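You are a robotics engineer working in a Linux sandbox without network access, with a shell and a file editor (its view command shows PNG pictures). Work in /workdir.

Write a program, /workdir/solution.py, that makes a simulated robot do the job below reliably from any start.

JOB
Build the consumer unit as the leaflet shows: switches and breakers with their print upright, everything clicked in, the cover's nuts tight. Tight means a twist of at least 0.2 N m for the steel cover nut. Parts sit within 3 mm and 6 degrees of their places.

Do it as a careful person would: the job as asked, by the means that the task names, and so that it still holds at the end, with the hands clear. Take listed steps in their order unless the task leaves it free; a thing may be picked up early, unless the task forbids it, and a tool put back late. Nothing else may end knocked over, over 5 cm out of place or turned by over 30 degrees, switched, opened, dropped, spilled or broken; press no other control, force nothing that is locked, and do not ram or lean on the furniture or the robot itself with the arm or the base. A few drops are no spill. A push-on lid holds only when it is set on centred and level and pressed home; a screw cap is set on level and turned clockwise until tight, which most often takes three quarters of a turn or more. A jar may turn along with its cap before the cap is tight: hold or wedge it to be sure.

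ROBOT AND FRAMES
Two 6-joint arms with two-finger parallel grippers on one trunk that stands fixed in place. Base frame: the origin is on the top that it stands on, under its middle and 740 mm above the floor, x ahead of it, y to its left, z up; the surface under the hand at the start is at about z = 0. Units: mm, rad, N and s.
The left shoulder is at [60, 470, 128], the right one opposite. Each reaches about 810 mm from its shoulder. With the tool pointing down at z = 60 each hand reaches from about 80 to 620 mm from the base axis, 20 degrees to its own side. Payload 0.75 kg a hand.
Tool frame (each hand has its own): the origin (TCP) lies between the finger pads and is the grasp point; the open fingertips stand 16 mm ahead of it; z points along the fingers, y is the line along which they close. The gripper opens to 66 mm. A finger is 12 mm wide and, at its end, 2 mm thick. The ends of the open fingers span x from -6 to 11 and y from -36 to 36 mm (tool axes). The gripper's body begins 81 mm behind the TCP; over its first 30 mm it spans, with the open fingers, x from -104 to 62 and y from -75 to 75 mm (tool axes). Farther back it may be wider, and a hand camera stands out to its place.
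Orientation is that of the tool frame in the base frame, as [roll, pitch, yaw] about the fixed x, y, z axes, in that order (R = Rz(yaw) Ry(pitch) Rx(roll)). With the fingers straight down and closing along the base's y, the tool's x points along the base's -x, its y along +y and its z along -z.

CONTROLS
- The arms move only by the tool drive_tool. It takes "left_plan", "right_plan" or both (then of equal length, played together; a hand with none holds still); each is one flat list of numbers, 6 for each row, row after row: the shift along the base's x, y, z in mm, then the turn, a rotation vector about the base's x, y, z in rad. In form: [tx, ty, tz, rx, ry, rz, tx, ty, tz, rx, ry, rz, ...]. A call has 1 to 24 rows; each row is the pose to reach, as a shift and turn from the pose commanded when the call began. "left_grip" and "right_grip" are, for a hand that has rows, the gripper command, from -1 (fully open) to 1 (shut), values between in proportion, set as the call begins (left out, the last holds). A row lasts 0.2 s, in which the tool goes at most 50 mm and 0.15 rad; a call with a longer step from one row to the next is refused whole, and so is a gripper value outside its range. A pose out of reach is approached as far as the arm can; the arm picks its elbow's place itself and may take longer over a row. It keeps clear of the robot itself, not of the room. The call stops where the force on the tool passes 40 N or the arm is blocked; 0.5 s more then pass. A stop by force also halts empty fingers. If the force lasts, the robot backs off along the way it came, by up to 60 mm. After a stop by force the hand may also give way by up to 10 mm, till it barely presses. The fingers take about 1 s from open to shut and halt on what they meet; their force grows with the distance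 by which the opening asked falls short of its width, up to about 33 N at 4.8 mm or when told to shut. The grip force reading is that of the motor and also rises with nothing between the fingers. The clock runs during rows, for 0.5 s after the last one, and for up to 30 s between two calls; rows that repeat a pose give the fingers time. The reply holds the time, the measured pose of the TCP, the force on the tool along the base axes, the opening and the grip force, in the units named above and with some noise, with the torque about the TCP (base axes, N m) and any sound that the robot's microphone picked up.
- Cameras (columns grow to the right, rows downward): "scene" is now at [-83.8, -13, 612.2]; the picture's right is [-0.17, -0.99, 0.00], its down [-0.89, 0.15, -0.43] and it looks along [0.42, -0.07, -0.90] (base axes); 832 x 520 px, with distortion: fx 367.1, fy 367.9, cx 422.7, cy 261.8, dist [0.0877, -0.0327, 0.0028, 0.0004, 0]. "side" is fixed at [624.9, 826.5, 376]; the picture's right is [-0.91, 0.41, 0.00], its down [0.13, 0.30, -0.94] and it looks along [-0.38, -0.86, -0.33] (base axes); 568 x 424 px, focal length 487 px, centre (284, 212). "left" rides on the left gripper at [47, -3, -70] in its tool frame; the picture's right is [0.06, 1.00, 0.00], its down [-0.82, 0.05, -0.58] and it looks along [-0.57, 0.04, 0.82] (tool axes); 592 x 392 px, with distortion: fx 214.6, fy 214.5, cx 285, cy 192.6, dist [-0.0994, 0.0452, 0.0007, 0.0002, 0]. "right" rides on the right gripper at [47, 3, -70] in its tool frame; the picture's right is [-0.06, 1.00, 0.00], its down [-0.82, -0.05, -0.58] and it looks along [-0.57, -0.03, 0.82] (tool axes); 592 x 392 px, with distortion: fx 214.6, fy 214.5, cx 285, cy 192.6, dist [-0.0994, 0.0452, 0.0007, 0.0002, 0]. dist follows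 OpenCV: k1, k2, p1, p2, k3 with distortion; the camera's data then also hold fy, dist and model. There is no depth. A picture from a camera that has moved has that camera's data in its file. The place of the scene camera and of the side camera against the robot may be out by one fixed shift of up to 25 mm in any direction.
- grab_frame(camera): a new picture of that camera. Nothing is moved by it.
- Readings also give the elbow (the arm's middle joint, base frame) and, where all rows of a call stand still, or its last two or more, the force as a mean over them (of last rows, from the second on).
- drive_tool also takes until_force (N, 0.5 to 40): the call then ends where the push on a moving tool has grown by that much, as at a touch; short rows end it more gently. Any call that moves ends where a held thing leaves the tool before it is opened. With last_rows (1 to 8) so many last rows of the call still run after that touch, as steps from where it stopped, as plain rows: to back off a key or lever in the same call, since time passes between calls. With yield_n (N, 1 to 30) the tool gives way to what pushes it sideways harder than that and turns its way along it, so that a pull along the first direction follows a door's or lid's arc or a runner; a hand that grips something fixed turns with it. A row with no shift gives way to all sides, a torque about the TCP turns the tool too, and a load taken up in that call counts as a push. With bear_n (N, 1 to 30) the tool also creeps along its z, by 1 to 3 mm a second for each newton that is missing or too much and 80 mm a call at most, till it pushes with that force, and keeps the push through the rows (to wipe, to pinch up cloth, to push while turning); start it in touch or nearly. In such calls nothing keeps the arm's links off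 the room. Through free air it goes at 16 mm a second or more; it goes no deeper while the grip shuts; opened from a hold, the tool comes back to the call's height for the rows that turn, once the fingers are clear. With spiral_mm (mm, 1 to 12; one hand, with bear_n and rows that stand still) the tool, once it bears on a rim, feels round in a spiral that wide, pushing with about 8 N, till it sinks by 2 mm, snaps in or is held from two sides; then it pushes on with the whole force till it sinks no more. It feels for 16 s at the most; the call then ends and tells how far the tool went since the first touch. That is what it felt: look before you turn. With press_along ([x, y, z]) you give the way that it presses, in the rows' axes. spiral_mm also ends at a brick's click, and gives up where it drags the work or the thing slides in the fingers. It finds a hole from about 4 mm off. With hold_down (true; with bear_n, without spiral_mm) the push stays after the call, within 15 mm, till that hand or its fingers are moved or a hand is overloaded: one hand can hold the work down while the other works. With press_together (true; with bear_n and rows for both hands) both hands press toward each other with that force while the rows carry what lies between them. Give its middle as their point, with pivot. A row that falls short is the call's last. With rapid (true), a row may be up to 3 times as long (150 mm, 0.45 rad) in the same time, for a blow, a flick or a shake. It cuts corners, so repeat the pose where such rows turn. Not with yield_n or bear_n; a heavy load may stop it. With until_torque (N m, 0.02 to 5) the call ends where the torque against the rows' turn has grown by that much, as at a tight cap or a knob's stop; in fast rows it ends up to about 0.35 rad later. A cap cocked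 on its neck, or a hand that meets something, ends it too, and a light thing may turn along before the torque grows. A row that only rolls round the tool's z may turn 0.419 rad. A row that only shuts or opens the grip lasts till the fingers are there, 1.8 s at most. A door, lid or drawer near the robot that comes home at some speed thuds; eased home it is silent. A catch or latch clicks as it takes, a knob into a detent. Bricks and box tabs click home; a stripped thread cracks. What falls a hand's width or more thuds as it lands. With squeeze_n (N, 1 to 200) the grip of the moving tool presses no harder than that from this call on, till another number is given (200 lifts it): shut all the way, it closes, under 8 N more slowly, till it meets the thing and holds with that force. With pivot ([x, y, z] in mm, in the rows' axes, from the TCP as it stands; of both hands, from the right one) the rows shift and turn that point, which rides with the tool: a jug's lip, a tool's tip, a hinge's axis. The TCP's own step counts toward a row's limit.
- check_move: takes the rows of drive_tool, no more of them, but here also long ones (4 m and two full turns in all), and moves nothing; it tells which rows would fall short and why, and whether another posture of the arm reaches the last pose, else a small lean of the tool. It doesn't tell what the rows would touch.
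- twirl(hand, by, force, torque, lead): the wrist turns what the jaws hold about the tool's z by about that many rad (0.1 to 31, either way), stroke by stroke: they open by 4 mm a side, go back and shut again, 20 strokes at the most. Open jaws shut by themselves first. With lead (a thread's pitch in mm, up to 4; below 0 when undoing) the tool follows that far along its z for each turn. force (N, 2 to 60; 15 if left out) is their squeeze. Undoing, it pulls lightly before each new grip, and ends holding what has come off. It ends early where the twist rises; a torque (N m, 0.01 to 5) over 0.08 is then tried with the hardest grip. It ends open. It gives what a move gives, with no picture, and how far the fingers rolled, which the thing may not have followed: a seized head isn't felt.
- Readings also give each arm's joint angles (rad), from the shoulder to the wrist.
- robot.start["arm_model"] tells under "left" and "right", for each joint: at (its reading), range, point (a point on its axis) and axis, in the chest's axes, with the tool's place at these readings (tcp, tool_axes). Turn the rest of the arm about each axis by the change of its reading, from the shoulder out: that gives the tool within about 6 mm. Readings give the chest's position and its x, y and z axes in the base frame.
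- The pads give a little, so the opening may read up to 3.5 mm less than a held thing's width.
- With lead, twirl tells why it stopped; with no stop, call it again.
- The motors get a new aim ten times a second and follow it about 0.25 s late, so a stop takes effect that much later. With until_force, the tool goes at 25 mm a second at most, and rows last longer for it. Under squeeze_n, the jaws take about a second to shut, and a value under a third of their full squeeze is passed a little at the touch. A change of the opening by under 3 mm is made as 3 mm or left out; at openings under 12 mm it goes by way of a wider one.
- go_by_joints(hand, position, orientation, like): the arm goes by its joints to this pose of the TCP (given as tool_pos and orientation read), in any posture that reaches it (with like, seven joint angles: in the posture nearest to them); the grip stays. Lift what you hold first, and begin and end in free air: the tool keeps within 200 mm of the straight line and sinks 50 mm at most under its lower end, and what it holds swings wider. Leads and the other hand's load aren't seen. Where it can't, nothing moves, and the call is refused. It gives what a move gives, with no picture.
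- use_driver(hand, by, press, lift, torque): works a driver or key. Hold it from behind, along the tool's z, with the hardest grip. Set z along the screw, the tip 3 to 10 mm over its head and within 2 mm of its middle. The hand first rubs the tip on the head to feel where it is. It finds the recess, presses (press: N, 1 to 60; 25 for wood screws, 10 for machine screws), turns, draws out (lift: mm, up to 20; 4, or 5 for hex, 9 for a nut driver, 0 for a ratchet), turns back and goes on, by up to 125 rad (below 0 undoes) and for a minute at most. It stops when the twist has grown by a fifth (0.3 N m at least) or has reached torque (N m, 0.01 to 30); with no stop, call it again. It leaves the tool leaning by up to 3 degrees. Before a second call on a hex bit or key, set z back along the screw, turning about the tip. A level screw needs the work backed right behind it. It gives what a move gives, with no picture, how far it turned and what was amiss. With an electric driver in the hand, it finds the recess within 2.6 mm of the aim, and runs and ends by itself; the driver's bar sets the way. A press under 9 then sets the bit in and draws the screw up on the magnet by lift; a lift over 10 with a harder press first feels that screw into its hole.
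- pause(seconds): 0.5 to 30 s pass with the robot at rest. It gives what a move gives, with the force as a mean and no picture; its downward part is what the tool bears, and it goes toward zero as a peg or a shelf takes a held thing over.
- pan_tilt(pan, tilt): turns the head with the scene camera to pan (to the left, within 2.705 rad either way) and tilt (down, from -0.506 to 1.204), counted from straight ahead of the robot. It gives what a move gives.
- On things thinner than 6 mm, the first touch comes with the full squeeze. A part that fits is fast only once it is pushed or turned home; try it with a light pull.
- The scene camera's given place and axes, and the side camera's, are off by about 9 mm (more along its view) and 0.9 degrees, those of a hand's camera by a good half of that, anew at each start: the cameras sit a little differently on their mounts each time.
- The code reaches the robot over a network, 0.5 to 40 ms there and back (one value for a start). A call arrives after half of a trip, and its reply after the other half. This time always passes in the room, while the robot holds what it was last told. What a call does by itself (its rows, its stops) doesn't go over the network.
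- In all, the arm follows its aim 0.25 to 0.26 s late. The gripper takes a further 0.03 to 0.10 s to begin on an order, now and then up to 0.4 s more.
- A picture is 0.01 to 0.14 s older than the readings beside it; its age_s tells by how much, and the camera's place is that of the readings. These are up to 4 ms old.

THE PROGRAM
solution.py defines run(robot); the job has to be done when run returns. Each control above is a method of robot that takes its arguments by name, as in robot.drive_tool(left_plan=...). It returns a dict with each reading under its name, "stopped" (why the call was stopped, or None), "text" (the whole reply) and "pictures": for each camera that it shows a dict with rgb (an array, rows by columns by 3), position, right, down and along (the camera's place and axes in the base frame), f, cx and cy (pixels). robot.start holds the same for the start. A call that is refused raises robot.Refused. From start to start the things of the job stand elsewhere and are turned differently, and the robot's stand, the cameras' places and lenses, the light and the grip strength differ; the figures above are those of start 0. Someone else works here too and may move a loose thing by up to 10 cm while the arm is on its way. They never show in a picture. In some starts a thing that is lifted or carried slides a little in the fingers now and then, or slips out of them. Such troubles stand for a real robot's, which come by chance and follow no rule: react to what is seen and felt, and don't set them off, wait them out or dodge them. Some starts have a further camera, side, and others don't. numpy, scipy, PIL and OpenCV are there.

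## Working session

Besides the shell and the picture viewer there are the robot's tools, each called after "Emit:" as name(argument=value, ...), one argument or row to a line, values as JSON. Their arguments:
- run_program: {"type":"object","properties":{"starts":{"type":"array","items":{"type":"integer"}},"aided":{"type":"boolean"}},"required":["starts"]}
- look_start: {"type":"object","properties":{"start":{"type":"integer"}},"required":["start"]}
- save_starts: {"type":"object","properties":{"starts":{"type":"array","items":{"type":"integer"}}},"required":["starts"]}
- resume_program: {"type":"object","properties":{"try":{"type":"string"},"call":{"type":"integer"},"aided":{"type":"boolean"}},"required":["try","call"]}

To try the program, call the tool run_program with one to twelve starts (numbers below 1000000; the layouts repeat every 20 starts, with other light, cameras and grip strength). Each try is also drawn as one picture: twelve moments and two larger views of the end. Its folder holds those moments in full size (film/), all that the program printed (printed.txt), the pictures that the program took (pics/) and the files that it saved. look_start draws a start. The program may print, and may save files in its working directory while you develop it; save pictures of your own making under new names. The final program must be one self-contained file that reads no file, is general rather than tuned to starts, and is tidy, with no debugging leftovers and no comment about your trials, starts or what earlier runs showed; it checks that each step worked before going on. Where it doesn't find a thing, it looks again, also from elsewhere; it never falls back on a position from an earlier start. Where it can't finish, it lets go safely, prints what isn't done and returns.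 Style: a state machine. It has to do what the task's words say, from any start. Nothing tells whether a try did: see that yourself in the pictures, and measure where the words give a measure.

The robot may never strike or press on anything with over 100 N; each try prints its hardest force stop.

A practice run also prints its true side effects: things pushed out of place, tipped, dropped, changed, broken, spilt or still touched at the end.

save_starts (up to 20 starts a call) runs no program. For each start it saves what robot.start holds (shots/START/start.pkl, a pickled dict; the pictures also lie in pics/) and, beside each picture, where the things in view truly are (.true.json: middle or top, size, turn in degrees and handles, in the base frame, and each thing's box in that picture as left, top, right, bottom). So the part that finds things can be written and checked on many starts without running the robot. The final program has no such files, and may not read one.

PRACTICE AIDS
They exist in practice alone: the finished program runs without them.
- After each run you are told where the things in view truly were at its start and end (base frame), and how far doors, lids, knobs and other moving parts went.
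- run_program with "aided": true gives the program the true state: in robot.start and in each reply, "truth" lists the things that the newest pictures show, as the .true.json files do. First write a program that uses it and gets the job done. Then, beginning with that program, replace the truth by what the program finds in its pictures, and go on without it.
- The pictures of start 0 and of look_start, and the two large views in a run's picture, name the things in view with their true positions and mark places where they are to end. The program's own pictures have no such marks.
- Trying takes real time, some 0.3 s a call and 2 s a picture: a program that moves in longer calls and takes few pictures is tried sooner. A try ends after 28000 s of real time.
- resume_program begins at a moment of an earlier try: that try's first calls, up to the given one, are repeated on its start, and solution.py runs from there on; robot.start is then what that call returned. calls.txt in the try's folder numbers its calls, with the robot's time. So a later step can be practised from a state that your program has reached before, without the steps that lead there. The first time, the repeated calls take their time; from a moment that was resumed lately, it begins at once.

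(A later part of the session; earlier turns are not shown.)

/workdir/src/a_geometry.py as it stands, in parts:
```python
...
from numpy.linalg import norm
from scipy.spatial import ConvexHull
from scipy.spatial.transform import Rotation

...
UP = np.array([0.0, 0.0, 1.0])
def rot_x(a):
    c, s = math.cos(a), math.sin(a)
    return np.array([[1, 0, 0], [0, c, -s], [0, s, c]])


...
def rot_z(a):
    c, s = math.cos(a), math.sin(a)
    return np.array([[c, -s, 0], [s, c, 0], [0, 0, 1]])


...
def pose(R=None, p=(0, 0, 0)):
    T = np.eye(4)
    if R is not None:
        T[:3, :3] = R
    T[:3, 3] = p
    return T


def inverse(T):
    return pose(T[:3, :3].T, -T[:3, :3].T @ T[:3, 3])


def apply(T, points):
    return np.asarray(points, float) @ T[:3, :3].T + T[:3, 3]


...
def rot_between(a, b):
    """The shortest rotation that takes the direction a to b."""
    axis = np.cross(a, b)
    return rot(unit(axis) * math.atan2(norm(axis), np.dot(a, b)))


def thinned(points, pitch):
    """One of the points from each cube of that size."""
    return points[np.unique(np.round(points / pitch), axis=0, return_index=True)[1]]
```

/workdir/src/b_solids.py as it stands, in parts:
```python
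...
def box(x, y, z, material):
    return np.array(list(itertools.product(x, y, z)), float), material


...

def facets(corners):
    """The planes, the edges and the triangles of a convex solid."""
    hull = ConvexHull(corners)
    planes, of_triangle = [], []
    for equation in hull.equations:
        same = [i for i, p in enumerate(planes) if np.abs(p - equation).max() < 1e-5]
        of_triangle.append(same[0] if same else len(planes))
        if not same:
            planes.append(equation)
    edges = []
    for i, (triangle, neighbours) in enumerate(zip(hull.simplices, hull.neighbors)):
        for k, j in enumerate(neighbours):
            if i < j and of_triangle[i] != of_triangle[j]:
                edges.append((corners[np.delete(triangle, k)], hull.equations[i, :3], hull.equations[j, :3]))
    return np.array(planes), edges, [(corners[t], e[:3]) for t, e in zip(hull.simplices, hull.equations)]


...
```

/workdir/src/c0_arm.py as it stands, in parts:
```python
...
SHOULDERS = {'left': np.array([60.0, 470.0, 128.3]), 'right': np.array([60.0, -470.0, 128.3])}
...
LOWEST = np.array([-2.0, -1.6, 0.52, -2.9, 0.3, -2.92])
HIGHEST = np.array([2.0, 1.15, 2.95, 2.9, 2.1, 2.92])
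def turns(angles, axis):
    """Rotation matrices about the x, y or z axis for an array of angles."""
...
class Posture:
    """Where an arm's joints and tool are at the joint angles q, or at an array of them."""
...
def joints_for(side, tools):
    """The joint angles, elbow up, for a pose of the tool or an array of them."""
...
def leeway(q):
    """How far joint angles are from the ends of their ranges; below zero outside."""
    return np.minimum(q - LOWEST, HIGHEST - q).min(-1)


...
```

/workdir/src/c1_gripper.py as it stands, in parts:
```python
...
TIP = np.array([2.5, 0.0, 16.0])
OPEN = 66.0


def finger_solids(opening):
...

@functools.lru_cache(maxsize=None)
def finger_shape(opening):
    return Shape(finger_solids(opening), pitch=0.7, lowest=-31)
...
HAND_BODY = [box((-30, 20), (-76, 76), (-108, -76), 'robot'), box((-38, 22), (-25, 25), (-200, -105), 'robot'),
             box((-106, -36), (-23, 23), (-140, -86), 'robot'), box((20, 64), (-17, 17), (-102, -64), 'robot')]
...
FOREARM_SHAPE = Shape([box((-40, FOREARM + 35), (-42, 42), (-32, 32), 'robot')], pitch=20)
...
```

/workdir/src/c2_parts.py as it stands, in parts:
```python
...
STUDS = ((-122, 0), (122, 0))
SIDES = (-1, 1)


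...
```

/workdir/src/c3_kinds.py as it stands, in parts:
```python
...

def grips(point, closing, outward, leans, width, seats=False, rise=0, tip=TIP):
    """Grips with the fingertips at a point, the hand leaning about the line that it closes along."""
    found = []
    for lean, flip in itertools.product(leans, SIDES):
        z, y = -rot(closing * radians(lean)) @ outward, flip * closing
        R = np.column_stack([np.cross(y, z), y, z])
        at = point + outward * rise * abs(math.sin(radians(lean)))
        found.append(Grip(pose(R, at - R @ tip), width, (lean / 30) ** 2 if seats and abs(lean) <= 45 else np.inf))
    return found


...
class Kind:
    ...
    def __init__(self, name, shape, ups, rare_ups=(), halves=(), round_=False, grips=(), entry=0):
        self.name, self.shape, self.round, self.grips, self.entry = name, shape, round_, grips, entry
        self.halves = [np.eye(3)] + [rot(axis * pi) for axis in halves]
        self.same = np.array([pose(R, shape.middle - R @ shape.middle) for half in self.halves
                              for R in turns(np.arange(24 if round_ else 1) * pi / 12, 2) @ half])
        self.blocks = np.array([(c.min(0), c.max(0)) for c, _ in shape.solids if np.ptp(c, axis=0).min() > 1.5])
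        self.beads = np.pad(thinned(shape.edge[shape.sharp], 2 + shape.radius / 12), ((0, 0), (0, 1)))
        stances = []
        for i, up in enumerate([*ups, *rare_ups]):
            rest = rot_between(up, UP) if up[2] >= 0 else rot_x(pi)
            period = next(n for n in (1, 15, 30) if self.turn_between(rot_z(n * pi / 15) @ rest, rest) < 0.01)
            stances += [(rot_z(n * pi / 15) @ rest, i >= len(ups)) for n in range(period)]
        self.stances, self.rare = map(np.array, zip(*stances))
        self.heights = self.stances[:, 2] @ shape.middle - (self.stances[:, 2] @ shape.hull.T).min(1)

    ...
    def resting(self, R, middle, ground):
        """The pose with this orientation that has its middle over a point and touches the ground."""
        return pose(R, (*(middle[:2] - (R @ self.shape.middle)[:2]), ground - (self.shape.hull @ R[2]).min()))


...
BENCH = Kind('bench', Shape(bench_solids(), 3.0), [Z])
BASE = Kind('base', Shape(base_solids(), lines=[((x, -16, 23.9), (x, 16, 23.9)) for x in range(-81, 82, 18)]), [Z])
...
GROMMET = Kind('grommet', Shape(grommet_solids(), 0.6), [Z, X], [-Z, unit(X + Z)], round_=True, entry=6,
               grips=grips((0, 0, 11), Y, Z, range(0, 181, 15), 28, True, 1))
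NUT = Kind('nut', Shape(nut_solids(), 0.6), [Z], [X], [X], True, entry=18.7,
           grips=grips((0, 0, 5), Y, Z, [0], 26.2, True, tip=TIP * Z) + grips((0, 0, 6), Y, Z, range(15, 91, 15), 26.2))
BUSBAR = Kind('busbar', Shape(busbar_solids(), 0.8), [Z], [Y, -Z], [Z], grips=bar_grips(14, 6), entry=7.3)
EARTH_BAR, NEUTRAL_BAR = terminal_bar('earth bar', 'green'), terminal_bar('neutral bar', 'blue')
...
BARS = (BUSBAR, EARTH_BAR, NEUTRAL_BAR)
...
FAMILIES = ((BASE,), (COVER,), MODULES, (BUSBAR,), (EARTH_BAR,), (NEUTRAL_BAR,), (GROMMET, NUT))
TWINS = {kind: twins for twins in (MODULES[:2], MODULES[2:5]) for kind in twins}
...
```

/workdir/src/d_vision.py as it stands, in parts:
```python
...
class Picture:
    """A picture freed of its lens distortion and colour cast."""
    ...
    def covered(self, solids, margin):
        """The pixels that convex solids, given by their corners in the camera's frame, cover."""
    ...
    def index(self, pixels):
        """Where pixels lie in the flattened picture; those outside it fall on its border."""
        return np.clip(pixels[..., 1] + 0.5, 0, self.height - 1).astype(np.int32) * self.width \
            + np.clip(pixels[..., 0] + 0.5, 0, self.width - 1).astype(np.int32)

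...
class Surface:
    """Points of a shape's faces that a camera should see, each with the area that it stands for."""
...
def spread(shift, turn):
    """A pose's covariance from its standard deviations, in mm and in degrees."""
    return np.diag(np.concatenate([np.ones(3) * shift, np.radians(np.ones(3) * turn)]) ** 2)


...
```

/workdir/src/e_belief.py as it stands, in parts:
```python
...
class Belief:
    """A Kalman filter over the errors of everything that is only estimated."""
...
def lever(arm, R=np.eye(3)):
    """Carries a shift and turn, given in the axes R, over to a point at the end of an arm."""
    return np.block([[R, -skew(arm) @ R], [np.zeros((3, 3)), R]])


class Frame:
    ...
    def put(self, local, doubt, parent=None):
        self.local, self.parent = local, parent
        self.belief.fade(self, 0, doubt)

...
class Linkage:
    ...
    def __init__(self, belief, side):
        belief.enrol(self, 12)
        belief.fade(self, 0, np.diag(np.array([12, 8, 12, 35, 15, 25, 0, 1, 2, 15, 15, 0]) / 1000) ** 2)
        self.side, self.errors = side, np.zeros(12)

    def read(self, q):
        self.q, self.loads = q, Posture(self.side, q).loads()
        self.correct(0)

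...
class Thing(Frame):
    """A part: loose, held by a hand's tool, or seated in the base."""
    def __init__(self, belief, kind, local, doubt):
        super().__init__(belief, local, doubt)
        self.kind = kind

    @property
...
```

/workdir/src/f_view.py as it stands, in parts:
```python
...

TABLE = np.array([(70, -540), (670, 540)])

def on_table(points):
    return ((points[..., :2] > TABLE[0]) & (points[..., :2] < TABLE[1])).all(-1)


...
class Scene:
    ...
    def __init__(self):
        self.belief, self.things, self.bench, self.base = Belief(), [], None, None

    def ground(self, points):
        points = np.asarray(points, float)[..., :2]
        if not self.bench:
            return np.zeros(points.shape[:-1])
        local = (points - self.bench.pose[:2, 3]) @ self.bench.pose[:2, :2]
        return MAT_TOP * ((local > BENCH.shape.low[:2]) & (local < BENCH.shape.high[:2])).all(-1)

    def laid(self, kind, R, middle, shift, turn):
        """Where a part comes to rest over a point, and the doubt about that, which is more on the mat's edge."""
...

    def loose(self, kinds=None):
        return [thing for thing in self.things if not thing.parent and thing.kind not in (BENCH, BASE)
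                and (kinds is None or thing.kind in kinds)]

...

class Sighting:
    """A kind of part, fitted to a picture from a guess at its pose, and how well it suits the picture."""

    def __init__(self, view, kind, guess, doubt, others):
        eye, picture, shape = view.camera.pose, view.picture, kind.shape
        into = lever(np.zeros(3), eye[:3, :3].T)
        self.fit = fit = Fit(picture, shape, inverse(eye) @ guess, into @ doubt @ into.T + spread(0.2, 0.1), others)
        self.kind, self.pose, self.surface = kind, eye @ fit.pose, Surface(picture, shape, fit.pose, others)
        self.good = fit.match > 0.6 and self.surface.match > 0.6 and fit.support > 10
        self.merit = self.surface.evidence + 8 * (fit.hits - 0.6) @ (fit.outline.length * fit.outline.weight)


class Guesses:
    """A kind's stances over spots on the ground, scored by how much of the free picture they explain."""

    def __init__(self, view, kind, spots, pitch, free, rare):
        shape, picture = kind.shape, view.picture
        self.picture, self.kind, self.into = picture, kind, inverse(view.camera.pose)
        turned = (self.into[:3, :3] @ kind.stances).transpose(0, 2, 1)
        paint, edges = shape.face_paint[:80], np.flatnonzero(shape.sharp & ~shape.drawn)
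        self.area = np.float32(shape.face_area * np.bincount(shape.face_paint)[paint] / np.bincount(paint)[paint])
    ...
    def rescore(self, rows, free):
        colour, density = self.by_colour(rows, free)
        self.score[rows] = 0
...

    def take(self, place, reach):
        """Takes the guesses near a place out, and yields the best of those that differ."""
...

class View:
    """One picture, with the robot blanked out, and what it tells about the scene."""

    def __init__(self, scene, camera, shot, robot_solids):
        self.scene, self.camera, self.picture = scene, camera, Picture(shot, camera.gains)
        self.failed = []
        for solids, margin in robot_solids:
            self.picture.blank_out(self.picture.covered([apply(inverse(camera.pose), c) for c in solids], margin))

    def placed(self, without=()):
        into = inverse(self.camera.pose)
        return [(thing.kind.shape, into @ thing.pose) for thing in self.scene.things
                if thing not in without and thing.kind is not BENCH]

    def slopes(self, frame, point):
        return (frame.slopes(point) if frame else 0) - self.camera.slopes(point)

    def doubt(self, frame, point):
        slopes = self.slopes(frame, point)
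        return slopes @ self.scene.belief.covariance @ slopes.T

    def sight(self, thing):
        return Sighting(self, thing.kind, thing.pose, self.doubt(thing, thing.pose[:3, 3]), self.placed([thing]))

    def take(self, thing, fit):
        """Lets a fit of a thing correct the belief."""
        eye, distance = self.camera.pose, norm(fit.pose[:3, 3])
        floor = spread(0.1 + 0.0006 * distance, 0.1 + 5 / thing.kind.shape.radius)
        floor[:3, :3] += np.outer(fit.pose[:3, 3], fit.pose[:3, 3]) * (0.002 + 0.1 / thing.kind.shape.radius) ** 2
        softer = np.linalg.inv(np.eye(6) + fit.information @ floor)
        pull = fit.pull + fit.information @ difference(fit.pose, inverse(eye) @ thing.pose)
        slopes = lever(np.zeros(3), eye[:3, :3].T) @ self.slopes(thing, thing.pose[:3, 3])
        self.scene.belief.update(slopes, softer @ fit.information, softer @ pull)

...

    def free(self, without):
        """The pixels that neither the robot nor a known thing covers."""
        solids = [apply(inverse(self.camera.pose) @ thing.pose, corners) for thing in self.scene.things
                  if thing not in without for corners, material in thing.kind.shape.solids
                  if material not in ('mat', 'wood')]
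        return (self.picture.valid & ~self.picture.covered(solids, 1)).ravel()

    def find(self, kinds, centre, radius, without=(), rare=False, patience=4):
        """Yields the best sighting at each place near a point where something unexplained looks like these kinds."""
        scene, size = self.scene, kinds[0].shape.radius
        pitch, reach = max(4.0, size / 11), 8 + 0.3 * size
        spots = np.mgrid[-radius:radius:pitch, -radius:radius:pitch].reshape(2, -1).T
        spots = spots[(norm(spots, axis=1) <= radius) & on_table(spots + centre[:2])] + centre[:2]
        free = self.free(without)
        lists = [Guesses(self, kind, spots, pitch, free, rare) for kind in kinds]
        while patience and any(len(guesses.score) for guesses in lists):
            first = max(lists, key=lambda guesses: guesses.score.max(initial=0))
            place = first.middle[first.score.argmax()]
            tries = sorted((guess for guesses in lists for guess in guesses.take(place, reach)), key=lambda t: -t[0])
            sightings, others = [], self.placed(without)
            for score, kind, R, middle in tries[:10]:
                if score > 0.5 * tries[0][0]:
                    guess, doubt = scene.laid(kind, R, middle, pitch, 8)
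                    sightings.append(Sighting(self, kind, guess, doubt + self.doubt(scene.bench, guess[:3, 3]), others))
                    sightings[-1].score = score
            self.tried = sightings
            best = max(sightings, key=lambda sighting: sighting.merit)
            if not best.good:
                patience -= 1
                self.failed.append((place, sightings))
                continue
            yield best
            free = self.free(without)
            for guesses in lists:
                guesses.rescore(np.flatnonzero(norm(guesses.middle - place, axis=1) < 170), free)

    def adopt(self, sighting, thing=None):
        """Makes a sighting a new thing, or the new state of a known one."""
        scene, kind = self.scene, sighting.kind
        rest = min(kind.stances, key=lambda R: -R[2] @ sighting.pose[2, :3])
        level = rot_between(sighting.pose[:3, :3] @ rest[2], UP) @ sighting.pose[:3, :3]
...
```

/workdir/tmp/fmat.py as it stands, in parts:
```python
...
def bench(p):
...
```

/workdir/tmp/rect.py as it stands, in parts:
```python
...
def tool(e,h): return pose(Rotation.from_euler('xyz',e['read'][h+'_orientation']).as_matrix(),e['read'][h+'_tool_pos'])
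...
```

```bash
cd /workdir; python3 - <<'E'
s=open('src/c0_arm.py').read()
s=s.replace('''    """How far joint angles are from the ends of their ranges; below zero outside."""
    return np.minimum(q - LOWEST, HIGHEST - q).min(-1)''','''    """How far joint angles are from the ends of their ranges, and the hand from the forearm; below zero outside."""
    folded = HIGHEST[4] + 0.45 * np.minimum(np.cos(q[..., 5]), 0) - q[..., 4]
    return np.minimum(np.minimum(q - LOWEST, HIGHEST - q).min(-1), folded)''')
open('src/c0_arm.py','w').write(s)

s=open('src/c1_gripper.py').read()
a=s.index("@functools.lru_cache(maxsize=None)\ndef hand_beads")
s=s[:a]+'''def finger_section(back):
    """A finger's extent in x, and outward from its tip's inner face, that far behind its tip."""
    return ((max(-2.6 - 0.36 * back, -27), 7.6 + 0.19 * back + 9 * (back > 55)),
            (min(0.1 * back, 5.3), min(1 + 0.42 * back, 26.5)))


@functools.lru_cache(maxsize=None)
def hand_beads(opening):
    """Spheres, as rows of x, y, z and radius, that stand for the hand where it must keep clear of things."""
    beads = []
    for back, side in itertools.product((0, 5, 11, 18, 26, 35, 45, 56, 68), SIDES):
        (x0, x1), (y0, y1), r = *finger_section(back), 0.07 * back
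        beads += [(x, side * (opening / 2 + y), TIP[2] - back, r)
                  for x in np.linspace(x0 + r, x1 - r, 3) for y in (y0 + r, y1 - r)]
    for corners, _ in HAND_BODY:
        counts = np.round(np.ptp(corners, axis=0) / 24).astype(int)
        cell = np.ptp(corners, axis=0) / counts
        beads += [(*(corners.min(0) + cell * (np.array(i) + 0.5)), norm(cell) / 2) for i in np.ndindex(*counts)]
    return np.array(beads)


def hand_blocks(opening):
    """Boxes that stand for the hand where it is in the other hand's way."""
    solids = list(HAND_BODY)
    for (near, far), side in itertools.product(itertools.pairwise((0, 7, 15, 25, 38, 54, 94)), SIDES):
        x, y = finger_section(far)
        solids.append(box(x, (side * opening / 2, side * (opening / 2 + y[1])), (TIP[2] - near, TIP[2] - far), 'robot'))
    return blocks_of(solids)
'''
s=s.replace("OPEN = 66.0\n","OPEN = 66.0\nSIDES = (-1, 1)\n")
open('src/c1_gripper.py','w').write(s)
s=open('src/c2_parts.py').read(); s=s.replace("SIDES = (-1, 1)\n",""); open('src/c2_parts.py','w').write(s)
s=open('src/b_solids.py').read()
s=s.replace('''def facets(corners):''','''def blocks_of(solids):
    """The lowest and highest corner of each solid that is more than a coat of paint."""
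    return np.array([(corners.min(0), corners.max(0)) for corners, _ in solids if np.ptp(corners, axis=0).min() > 1.5])


def facets(corners):''')
open('src/b_solids.py','w').write(s)
s=open('src/c3_kinds.py').read()
s=s.replace("np.array([(c.min(0), c.max(0)) for c, _ in shape.solids if np.ptp(c, axis=0).min() > 1.5])","blocks_of(shape.solids)")
s=s.replace("seats=False, rise=0, tip=TIP):","seats=False, rise=0, sink=0, tip=TIP):").replace('''about the line that it closes along."""''','''about the line that it closes along.

    A leaning hand holds the part farther out by up to rise, and reaches past the point by up to sink.
    """''')
s=s.replace("at = point + outward * rise * abs(math.sin(radians(lean)))","at = point + (outward * rise + z * sink) * abs(math.sin(radians(lean)))")
s=s.replace("grips((0, 0, 11), Y, Z, range(0, 181, 15), 28, True, 1))","grips((0, 0, 11), Y, Z, range(0, 181, 15), 28, True, 1.5, 2.5))")
s=s.replace("""26.2, True, tip=TIP * Z) + grips((0, 0, 6), Y, Z, range(15, 91, 15), 26.2))""","""26.2, True, tip=TIP * Z)
           + grips((0, 0, 5.5), Y, Z, range(15, 91, 15), 26.2, False, 1.5, 2))""")
open('src/c3_kinds.py','w').write(s)

s=open('src/e_belief.py').read()
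s=s.replace("""        self.side, self.errors = side, np.zeros(12)
""","""        self.side, self.errors = side, np.zeros(12)
        self.read(LOWEST)
""")
s=s.replace("        self.kind = kind\n","        self.kind, self.inspected = kind, False\n")
open('src/e_belief.py','w').write(s)

s=open('src/f_view.py').read()
s=s.replace("TABLE = np.array([(70, -540), (670, 540)])","TABLE = np.array([(85, -540), (670, 540)])")
a=s.index("class Sighting"); b=s.index("class Guesses")
s=s[:a]+'''class Sighting:
    """A kind of part, fitted to a picture from a guess at its pose, and how well it suits the picture."""

    def __init__(self, view, kind, guess, doubt, others, or_twin=False):
        eye, picture = view.camera.pose, view.picture
        into = lever(np.zeros(3), eye[:3, :3].T)
        fit = Fit(picture, kind.shape, inverse(eye) @ guess, into @ doubt @ into.T + spread(0.2, 0.1), others)
        if or_twin and kind in TWINS:
            kind = max(TWINS[kind], key=lambda twin: Surface(picture, twin.shape, fit.pose, others, 66.1).evidence)
        self.kind, self.fit, self.pose = kind, fit, eye @ fit.pose
        self.surface = Surface(picture, kind.shape, fit.pose, others)
        self.good = fit.match > 0.65 and self.surface.match > 0.6 and fit.support > 10
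        self.merit = self.surface.evidence + 8 * (fit.hits - 0.6) @ (fit.outline.length * fit.outline.weight)


'''+s[b:]
a=s.index("class View"); b=s.index("    def slopes(self, frame, point)")
s=s[:a]+'''class View:
    """One picture, and what it tells about the scene. robot lists the shapes of the arms with their poses."""

    def __init__(self, scene, camera, shot, robot):
        self.scene, self.camera, self.shot = scene, camera, shot
        self.picture = Picture(shot, camera.gains)
        self.robot = [(shape, inverse(camera.pose) @ T) for shape, T in robot]

    def placed(self, without=None):
        into = inverse(self.camera.pose)
        return self.robot + [(thing.kind.shape, into @ thing.pose) for thing in self.scene.things
                             if thing is not without and thing.kind is not BENCH]

'''+s[b:]
s=s.replace("self.placed([thing])","self.placed(thing)")
s=s.replace("""        floor = spread(0.1 + 0.0006 * distance, 0.1 + 5 / thing.kind.shape.radius)
        floor[:3, :3] += np.outer(fit.pose[:3, 3], fit.pose[:3, 3]) * (0.002 + 0.1 / thing.kind.shape.radius) ** 2
""","""        floor = spread(0.1 + 0.0006 * distance, 0.1 + 5 / fit.shape.radius)
        floor[:3, :3] += np.outer(fit.pose[:3, 3], fit.pose[:3, 3]) * (0.002 + 0.1 / fit.shape.radius) ** 2
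""")
a=s.index("    def free(self, without)")
s=s[:a]+'''    def free(self, without):
        """The pixels that neither the robot nor a known thing covers."""
        placed = self.placed(without) + [(BENCH.shape, inverse(self.camera.pose) @ self.scene.bench.pose)]
        solids = [apply(T, corners) for shape, T in placed for corners, material in shape.solids
                  if material not in ('mat', 'wood')]
        return (self.picture.valid & ~self.picture.covered(solids, 1)).ravel()

    def find(self, kinds, centre, radius, without=None, rare=False, patience=4):
        """Yields the best sighting at each place near a point where something unexplained looks like these kinds."""
        scene, size = self.scene, kinds[0].shape.radius
        pitch, reach = max(4.0, size / 11), 8 + 0.3 * size
        spots = np.mgrid[-radius:radius:pitch, -radius:radius:pitch].reshape(2, -1).T
        spots = spots[(norm(spots, axis=1) <= radius) & on_table(spots + centre[:2])] + centre[:2]
        free = self.free(without)
        lists = [Guesses(self, kind, spots, pitch, free, rare) for kind in kinds]
        while patience and any(len(guesses.score) for guesses in lists):
            first = max(lists, key=lambda guesses: guesses.score.max(initial=0))
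            place = first.middle[first.score.argmax()]
            tries = sorted((guess for guesses in lists for guess in guesses.take(place, reach)), key=lambda t: -t[0])
            sightings, others = [], self.placed(without)
            for score, kind, R, middle in tries[:8]:
                if score > 0.3 * tries[0][0]:
                    guess, doubt = scene.laid(kind, R, middle, pitch, 8)
                    doubt += self.doubt(scene.bench, guess[:3, 3])
                    sightings.append(Sighting(self, kind, guess, doubt, others, or_twin=True))
            best = max(sightings, key=lambda sighting: sighting.merit)
            best.rivals = sightings
            if not best.good:
                patience -= 1
                continue
            yield best
            free = self.free(without)
            for guesses in lists:
                guesses.rescore(np.flatnonzero(norm(guesses.middle - place, axis=1) < 170), free)

    def adopt(self, sighting, thing=None):
        """Makes a sighting a new loose thing, or the new state of a known one."""
        scene, kind = self.scene, sighting.kind
        up = sighting.pose[:3, :3] @ max(kind.stances[:, 2], key=lambda up: up @ sighting.pose[2, :3])
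        local, doubt = scene.laid(kind, rot_between(up, UP) @ sighting.pose[:3, :3],
                                  apply(sighting.pose, kind.shape.middle), 50, 20)
        askew = max(0.0, math.acos(min(up[2], 1)) - radians(3))
        doubt += spread((0, 0, askew * kind.shape.radius), math.degrees(askew))
        if thing is None:
            thing = Thing(scene.belief, kind, local, doubt)
            scene.things.append(thing)
        thing.kind = kind
        thing.put(local, doubt)
        self.take(thing, sighting.fit)
        return thing

    def find_again(self, thing, radius):
        """Looks afresh at what lies near a thing's place, and tells whether it is there."""
        kinds = (GROMMET, NUT) if thing.kind.round else (thing.kind,)
        sighting = next(self.find(kinds, thing.middle, radius, thing, True, 2), None)
        return sighting is not None and bool(self.adopt(sighting, thing))

    def take_stock(self, centre, radius, rare):
        """Adopts the missing parts that show near a point."""
        for family in FAMILIES:
            if sum(map(self.scene.missing, family)) > 0:
                for sighting in self.find(family, centre, radius, rare=rare):
                    self.adopt(sighting)
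                    if sum(map(self.scene.missing, family)) <= 0:
                        break
'''
s=s.replace("""        self.belief, self.things, self.bench, self.base = Belief(), [], None, None
""","""        self.belief, self.things, self.bench = Belief(), [], None

    @property
    def base(self):
        return next((thing for thing in self.things if thing.kind is BASE), None)
""")
s=s.replace("""    def loose(self, kinds=None):
        return [thing for thing in self.things if not thing.parent and thing.kind not in (BENCH, BASE)
                and (kinds is None or thing.kind in kinds)]""","""    def loose(self):
        return [thing for thing in self.things if not thing.parent and thing.kind not in (BENCH, BASE)]""")
open('src/f_view.py','w').write(s)
E
cat > src/g_room.py <<'E'


# ---------------------------------------------------------------- keeping clear

# The camera's post and the arms' pedestals; the leaflet with its stand, in the leaflet's own frame.
FIXTURES = blocks_of([box((-120, 50), (-50, 50), (0, 130), 'robot'), box((-130, 25), (-25, 25), (0, 700), 'robot'),
                      *(box((60 - r, 60 + r), (s * 470 - r, s * 470 + r), (0, top), 'robot')
                        for s in SIDES for r, top in ((105, 15), (75, 180)))])
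LEAFLET = blocks_of([box((-210, 210), (0, 300), (-60, 0), 'white')])
LEAFLET_ON_BENCH = pose(rot_x(radians(60)), (0, 122, 3))
AMPLE = 30.0


def beads_at(side, q, beads):
    """The forearm's beads and the given ones of the tool, in the base frame, for each row of joint angles."""
    posture = Posture(side, q)
    forearm = posture.elbow[:, None] + np.linspace(0, 1, 7)[:, None] * (posture.wrist - posture.elbow)[:, None]
    points = np.hstack([beads[:, :3] @ posture.tool[:, :3, :3].transpose(0, 2, 1) + posture.tool[:, None, :3, 3], forearm])
    return points, np.append(beads[:, 3], np.full(7, 45))


def carried(kind, held_at):
    """The beads of a part that a hand holds at a pose in its tool frame."""
    return np.pad(apply(held_at, kind.beads), ((0, 0), (0, 1)))


class Room:
    """The ground, and obstacles that each have a pose and blocks; round ones are turned about their z."""

    def __init__(self, ground, obstacles):
        self.ground, self.obstacles = ground, obstacles

    @classmethod
    def of(cls, scene, without):
        return cls(scene.ground, [(np.eye(4), FIXTURES, False), (scene.bench.pose @ LEAFLET_ON_BENCH, LEAFLET, False)]
                   + [(thing.pose, thing.kind.blocks, thing.kind.round) for thing in scene.things
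                      if thing is not without and thing.kind is not BENCH])

    def with_arm(self, posture, opening):
        return Room(self.ground, self.obstacles + [
            (posture.tool, hand_blocks(opening), False),
            (pose(posture.forearm, posture.elbow), blocks_of(FOREARM_SHAPE.solids), False)])

    def clearance(self, points, radii):
        """How far each row of beads is from everything, up to AMPLE."""
        flat, reach = points.reshape(-1, 3), np.tile(radii, len(points)) + AMPLE
        gaps = flat[:, 2] - self.ground(flat)
        for T, blocks, round_ in self.obstacles:
            low, high = blocks[:, 0].min(0), blocks[:, 1].max(0)
            top = T[2, 3] + np.maximum(T[2, :3] * low, T[2, :3] * high).sum()
            which = np.flatnonzero(flat[:, 2] - reach < top)
            local = (flat[which] - T[:3, 3]) @ T[:3, :3]
            near = np.maximum(low - local, local - high).max(1) < reach[which]
            which, local = which[near], local[near]
            if round_:
                local = np.column_stack([norm(local[:, :2], axis=1), np.zeros(len(local)), local[:, 2]])
            beyond = np.maximum(blocks[:, 0] - local[:, None], local[:, None] - blocks[:, 1])
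            distance = norm(np.maximum(beyond, 0), axis=2) + np.minimum(beyond.max(2), 0)
            gaps[which] = np.minimum(gaps[which], distance.min(1))
        return np.minimum((gaps.reshape(len(points), -1) - radii).min(1), AMPLE)


def sampled(side, corners, pitch):
    """Joint angles along straight lines between corners, about that many mm of the hand's way apart."""
    levers = norm(Posture(side, corners).tool[:, :3, 3] - SHOULDERS[side], axis=1).max(), 450, 450, 220, 220, 110
    path = [corners[:1]]
    for a, b in itertools.pairwise(corners):
        path.append(np.linspace(a, b, 2 + int(norm((b - a) * levers) / pitch))[1:])
    return np.vstack(path)


def route(room, side, start, goal, beads):
    """The corners of a way by the joints that keeps clear: straight if it can, else raised and drawn in."""
    draw, raised = np.random.default_rng(2), np.array([0, -1, 0, 0, 0, 0])
    detours = [[]] + [vias for lift in (0.07, 0.15, 0.27, 0.42) for a, b in [(start + raised * lift, goal + raised * lift)]
                      for vias in ([a], [b], [a, b])]
    for _ in range(90):
        lift, fold = draw.uniform(0.05, 0.4, 2), draw.uniform(0, 0.8)
        middle = start + (goal - start) * draw.random(6) + raised * (lift.mean() + fold) + (0, 0, 1.3 * fold, 0, 0, 0)
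        detours.append([start + raised * lift[0], np.clip(middle, LOWEST, HIGHEST), goal + raised * lift[1]])
    best, shortfall = None, 12
    for vias in detours:
        corners = np.array([start, *vias, goal])
        path = sampled(side, corners, 14)
        gaps, steps = room.clearance(*beads_at(side, path, beads)), 2.5 * np.arange(len(path))
        needed = np.minimum(AMPLE - 6, np.minimum(gaps[0] + steps, gaps[-1] + steps[::-1]) - 3)
        if leeway(path).min() > min(0, leeway(start), leeway(goal)) - 0.03 and gaps.min() > min(6, gaps[0], gaps[-1]) - 1 \
                and (needed - gaps).max() < shortfall:
            best, shortfall = corners, (needed - gaps).max()
            if shortfall <= 0:
                break
    return best


class Exit:
    """The straight way of a hand from where it holds a part to where it is clear, with or without the part."""

    def __init__(self, room, side, kind, at, tool, opening, laden):
        line = np.repeat(tool[None], 18, 0)
        line[:, :3, 3] += np.arange(18)[:, None] * 8 * (UP if laden else -tool[:3, 2])
        path = joints_for(side, line)
        path = path[np.logical_and.accumulate((leeway(path) > 0) & (np.abs(path - path[0]).max(1) < 1.2))]
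        self.path, self.tightest = None, -np.inf
        if len(path) > 1:
            hand = beads_at(side, path, hand_beads(round(opening)))
            gaps = room.clearance(*hand)
            rest = room.clearance(*beads_at(side, path, carried(kind, inverse(tool) @ at))) if laden \
                else Room(room.ground, [(at, kind.blocks, kind.round)]).clearance(*hand)
            end = np.minimum(np.minimum(gaps, rest), 18).argmax()
            if min(gaps[end], rest[end]) > 9:
                self.path, self.tightest = path[:end + 1], gaps[:end + 1].min()


class Station:
    """A hand with a grip on a part at a pose: how it gets there and away, and what that costs."""

    def __init__(self, room, side, kind, at, grip, least, lifts=True):
        self.at, self.tool, self.cost = at, at @ grip.tool, np.inf
        for gap in (14, 8):
            self.opening = min(OPEN, grip.width + gap)
            self.empty = self.laden = Exit(room, side, kind, at, self.tool, self.opening, False)
            if self.empty.tightest > least + 0.4 * (gap - 8):
                break
        if lifts and self.empty.tightest > least:
            self.laden = Exit(room, side, kind, at, self.tool, grip.width, True)
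        tightest = min(self.empty.tightest, self.laden.tightest)
        if tightest > least:
            self.cost = 0.3 * (gap == 8) + 1.2 * max(0.0, 1 - (tightest - least) / 5)
E
cat > src/h_plan.py <<'E'


# ---------------------------------------------------------------- planning the grips

# Corners of the hand that come nearest to the ground, and where the hands meet to pass a part over.
HAND_CORNERS = np.vstack([corners for corners, _ in HAND_BODY])
MEETING_POINTS = np.array([(290, 0, 170), (230, 0, 200), (330, 0, 230)])
Move = collections.namedtuple('Move', 'action arm grip station taker', defaults=[None])


def strain(side, tools, ground):
    """What poses of the tool cost the arm, with no regard to things in the way; infinite if it can't take them."""
    cost = np.full(tools.shape[:-2], np.inf)
    lowest = (tools[..., 2, :3] @ HAND_CORNERS.T).min(-1) + tools[..., 2, 3]
    likely = (tools[..., 2, 2] < 0.1) & (lowest > ground + 8)
    q = joints_for(side, tools[likely])
    tilt, room = np.arccos(np.clip(-tools[likely][:, 2, 2], -1, 1)), leeway(q)
    cost[likely] = np.where(room > 0, 1 + 0.5 * tilt ** 2 + 5 * np.maximum(0, 1.1 - q[:, 2]) ** 2
                            + 8 * np.maximum(0, 0.25 - room) ** 2, np.inf)
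    return cost


def free_spots(scene, room, kind):
    """Flat and roomy spots, to the left, in the middle and to the right, where a part can be set down."""
    spots = np.mgrid[130:420:15, -360:361:15].reshape(2, -1).T
    around = turns(np.arange(12) * pi / 6, 2)[:, :2, 0] * (0.85 * kind.shape.radius + 6)
    spots = spots[np.ptp(scene.ground(spots[:, None] + around), axis=1) == 0]
    beads = np.pad(spots, ((0, 0), (0, 1)), constant_values=20)[:, None] + 0.0
    gaps = Room(lambda points: -np.inf, room.obstacles).clearance(beads, np.array([kind.shape.radius + 25]))
    spots, gaps = spots[gaps > -15], gaps[gaps > -15]
    return [spots[(norm(spots - aim, axis=1) - 2.5 * gaps).argmin()]
            for aim in ((210, 0), (250, 190), (250, -190)) if len(spots)]


class Planner:
    """Finds the cheapest chain of picks, set-downs and hand-overs that brings a part to its seat.

    Its graph joins holds (an arm with a grip) to the poses at which they can take or leave the part,
    and these to places, which gather the poses that look the same. Edges are checked for collisions
    only once they lie on the cheapest path.
    """

    def __init__(self, scene, arms, thing, seat):
        self.arms, self.kind, self.room = arms, thing.kind, Room.of(scene, thing)
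        kind, holder = thing.kind, next((arm for arm in arms if arm.held is thing), None)
        self.grips = list(kind.grips) + ([holder.actual_grip()] if holder else [])
        places = [scene.base.pose @ seat, self.levelled(thing)]
        places += [kind.resting(R, spot, scene.ground(spot)) for spot in free_spots(scene, self.room, kind)
                   for R in kind.stances[~kind.rare]]
        self.poses = (np.array(places)[:, None] @ kind.same).reshape(-1, 4, 4)
        self.place = np.repeat(np.arange(len(places)), len(kind.same))
        self.holds = list(itertools.product(arms, self.grips))

        cost = self.strains(self.poses, scene.ground(self.poses[:, :3, 3]))
        cost[:, self.place == 0] += np.array([grip.seating for _, grip in self.holds])[:, None]
        usable = np.array([not holder or grip is not self.grips[-1] or arm is holder for arm, grip in self.holds])
        cost[~usable] = np.inf
        if holder:
            self.start = arms.index(holder) * len(self.grips) + len(self.grips) - 1
            cost[:, self.place == 1] = np.inf
        else:
            self.start = len(self.holds) + len(self.poses) + 1
        hold, at = np.nonzero(np.isfinite(cost))
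        weight = cost[hold, at]
        for i in np.flatnonzero((self.place[at] == 1) | (hold == self.start)):
            arm, grip = self.holds[hold[i]]
            weight[i] += 0.1 * norm(joints_for(arm.side, self.poses[at[i]] @ grip.tool) - arm.q)
        edges = [(hold, len(self.holds) + at, weight), (len(self.holds) + np.arange(len(self.poses)),
                 len(self.holds) + len(self.poses) + self.place, np.full(len(self.poses), 0.01))]
        if kind in BARS:
            edges.append(self.hand_overs(usable))
        rows, columns, weights = map(np.concatenate, zip(*edges))
        self.graph = csr_matrix((weights, (rows, columns)), shape=(len(self.holds) + len(self.poses) + len(places),) * 2)
        self.checked = {}

    @staticmethod
    def levelled(thing):
        """A thing's pose; a round one is turned about its axis till its y is level."""
        T = thing.pose
        return T @ pose(rot_z(math.atan2(T[2, 1], T[2, 0]))) if thing.kind.round else T

    def strains(self, poses, ground):
        tools = poses @ np.array([grip.tool for grip in self.grips])[:, None]
        return np.vstack([strain(arm.side, tools, ground) for arm in self.arms])

    def hand_overs(self, usable):
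        """The edges between holds of the two arms that can meet in the air, each at an own part of the bar."""
        self.meetings = np.array([pose(R, MEETING_POINTS[i % 3]) @ same for i, R in enumerate(
            Rotation.random(450, np.random.default_rng(3)).as_matrix()) for same in self.kind.same[:1]])
        self.meeting_cost = self.strains(self.meetings, 70)
        self.meeting_cost[~usable] = np.inf
        left, right = np.split(self.meeting_cost, 2)
        along = np.array([apply(grip.tool, TIP)[0] for grip in self.grips])
        cost = np.where(np.abs(along[:, None] - along) > 20, (left[:, None] + right).min(2), np.inf)
        a, b = np.nonzero(np.isfinite(cost))
        return a, b + len(self.grips), cost[a, b] + 0.5

    def check(self, a, b):
        """The stations that an edge stands for, and what they add to its cost."""
        arm, grip = self.holds[a]
        if b >= len(self.holds):
            at = b - len(self.holds)
            station = Station(self.room, arm.side, self.kind, self.poses[at], grip, 1.0 if self.place[at] else -1.0)
            return {a: station}, station.cost
        for i in np.argsort(self.meeting_cost[a] + self.meeting_cost[b])[:3]:
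            stations = {}
            for own, other in ((a, b), (b, a)):
                (arm, grip), (partner, its_grip) = self.holds[own], self.holds[other]
                posture = Posture(partner.side, joints_for(partner.side, self.meetings[i] @ its_grip.tool))
                stations[own] = Station(self.room.with_arm(posture, its_grip.width), arm.side, self.kind,
                                        self.meetings[i], grip, 4.0, lifts=False)
            if np.isfinite(cost := stations[a].cost + stations[b].cost):
                return stations, cost
        return None, np.inf

    def chain(self):
        """The nodes of the cheapest path that is free of collisions, or None."""
        goal = len(self.holds) + len(self.poses)
        for _ in range(400):
            cost, before = dijkstra(self.graph, directed=False, indices=goal, return_predecessors=True)
            if cost[self.start] > 100:
                return None
            nodes = [self.start]
            while nodes[-1] != goal:
                nodes.append(before[nodes[-1]])
            self.cost = cost[self.start]
            fresh = [edge for edge in map(tuple, map(sorted, itertools.pairwise(nodes)))
                     if edge[0] < len(self.holds) and edge not in self.checked]
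            if not fresh:
                return nodes
            for edge in fresh:
                self.checked[edge], extra = self.check(*edge)
                self.graph[edge] += min(extra, 1000)
                if np.isinf(extra):
                    break
            else:
                if len(self.checked) > 40:
                    return nodes
        return None

    def next_move(self):
        nodes = self.chain()
        if nodes is None:
            return None
        if self.start >= len(self.holds):
            hold, action = nodes[2], 'pick'
            return Move(action, *self.holds[hold], self.checked[hold, nodes[1]][hold])
        stations = self.checked[tuple(sorted(nodes[:2]))]
        if nodes[1] < len(self.holds):
            return Move('hand over', *self.holds[self.start], stations[self.start],
                        Move('pick', *self.holds[nodes[1]], stations[nodes[1]]))
        action = 'set down' if self.place[nodes[1] - len(self.holds)] else 'seat'
        return Move(action, *self.holds[self.start], stations[self.start])
E
python3 - <<'E'
s=open('/workdir/src/a_geometry.py').read()
s=s.replace("from scipy.spatial import ConvexHull\n","from scipy.sparse import csr_matrix\nfrom scipy.sparse.csgraph import dijkstra\nfrom scipy.spatial import ConvexHull\n")
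open('/workdir/src/a_geometry.py','w').write(s)
s=open('/workdir/src/c3_kinds.py').read()
s=s.replace("self.beads = np.pad(thinned(shape.edge[shape.sharp], 2 + shape.radius / 12), ((0, 0), (0, 1)))","self.beads = thinned(shape.edge[shape.sharp], 2 + shape.radius / 12)")
s=s.replace("""        + grips((29, 0, 7), Y, Z, range(30, 181, 30), 12) \\
        + grips((28, 0, height / 2), Z, X, (-90, -75, -60, -45, 45, 60, 75, 90), height)""","""        + grips((29, 0, 7), Y, Z, range(30, 181, 30), 12) + grips((-29, 0, 7), Y, Z, range(-180, -29, 30), 12) \\
        + [grip for s in SIDES
           for grip in grips((28 * s, 0, height / 2), Z, X * s, (-90, -75, -60, -45, 45, 60, 75, 90), height)]""")
open('/workdir/src/c3_kinds.py','w').write(s)
E
```

```text
(no output)
```

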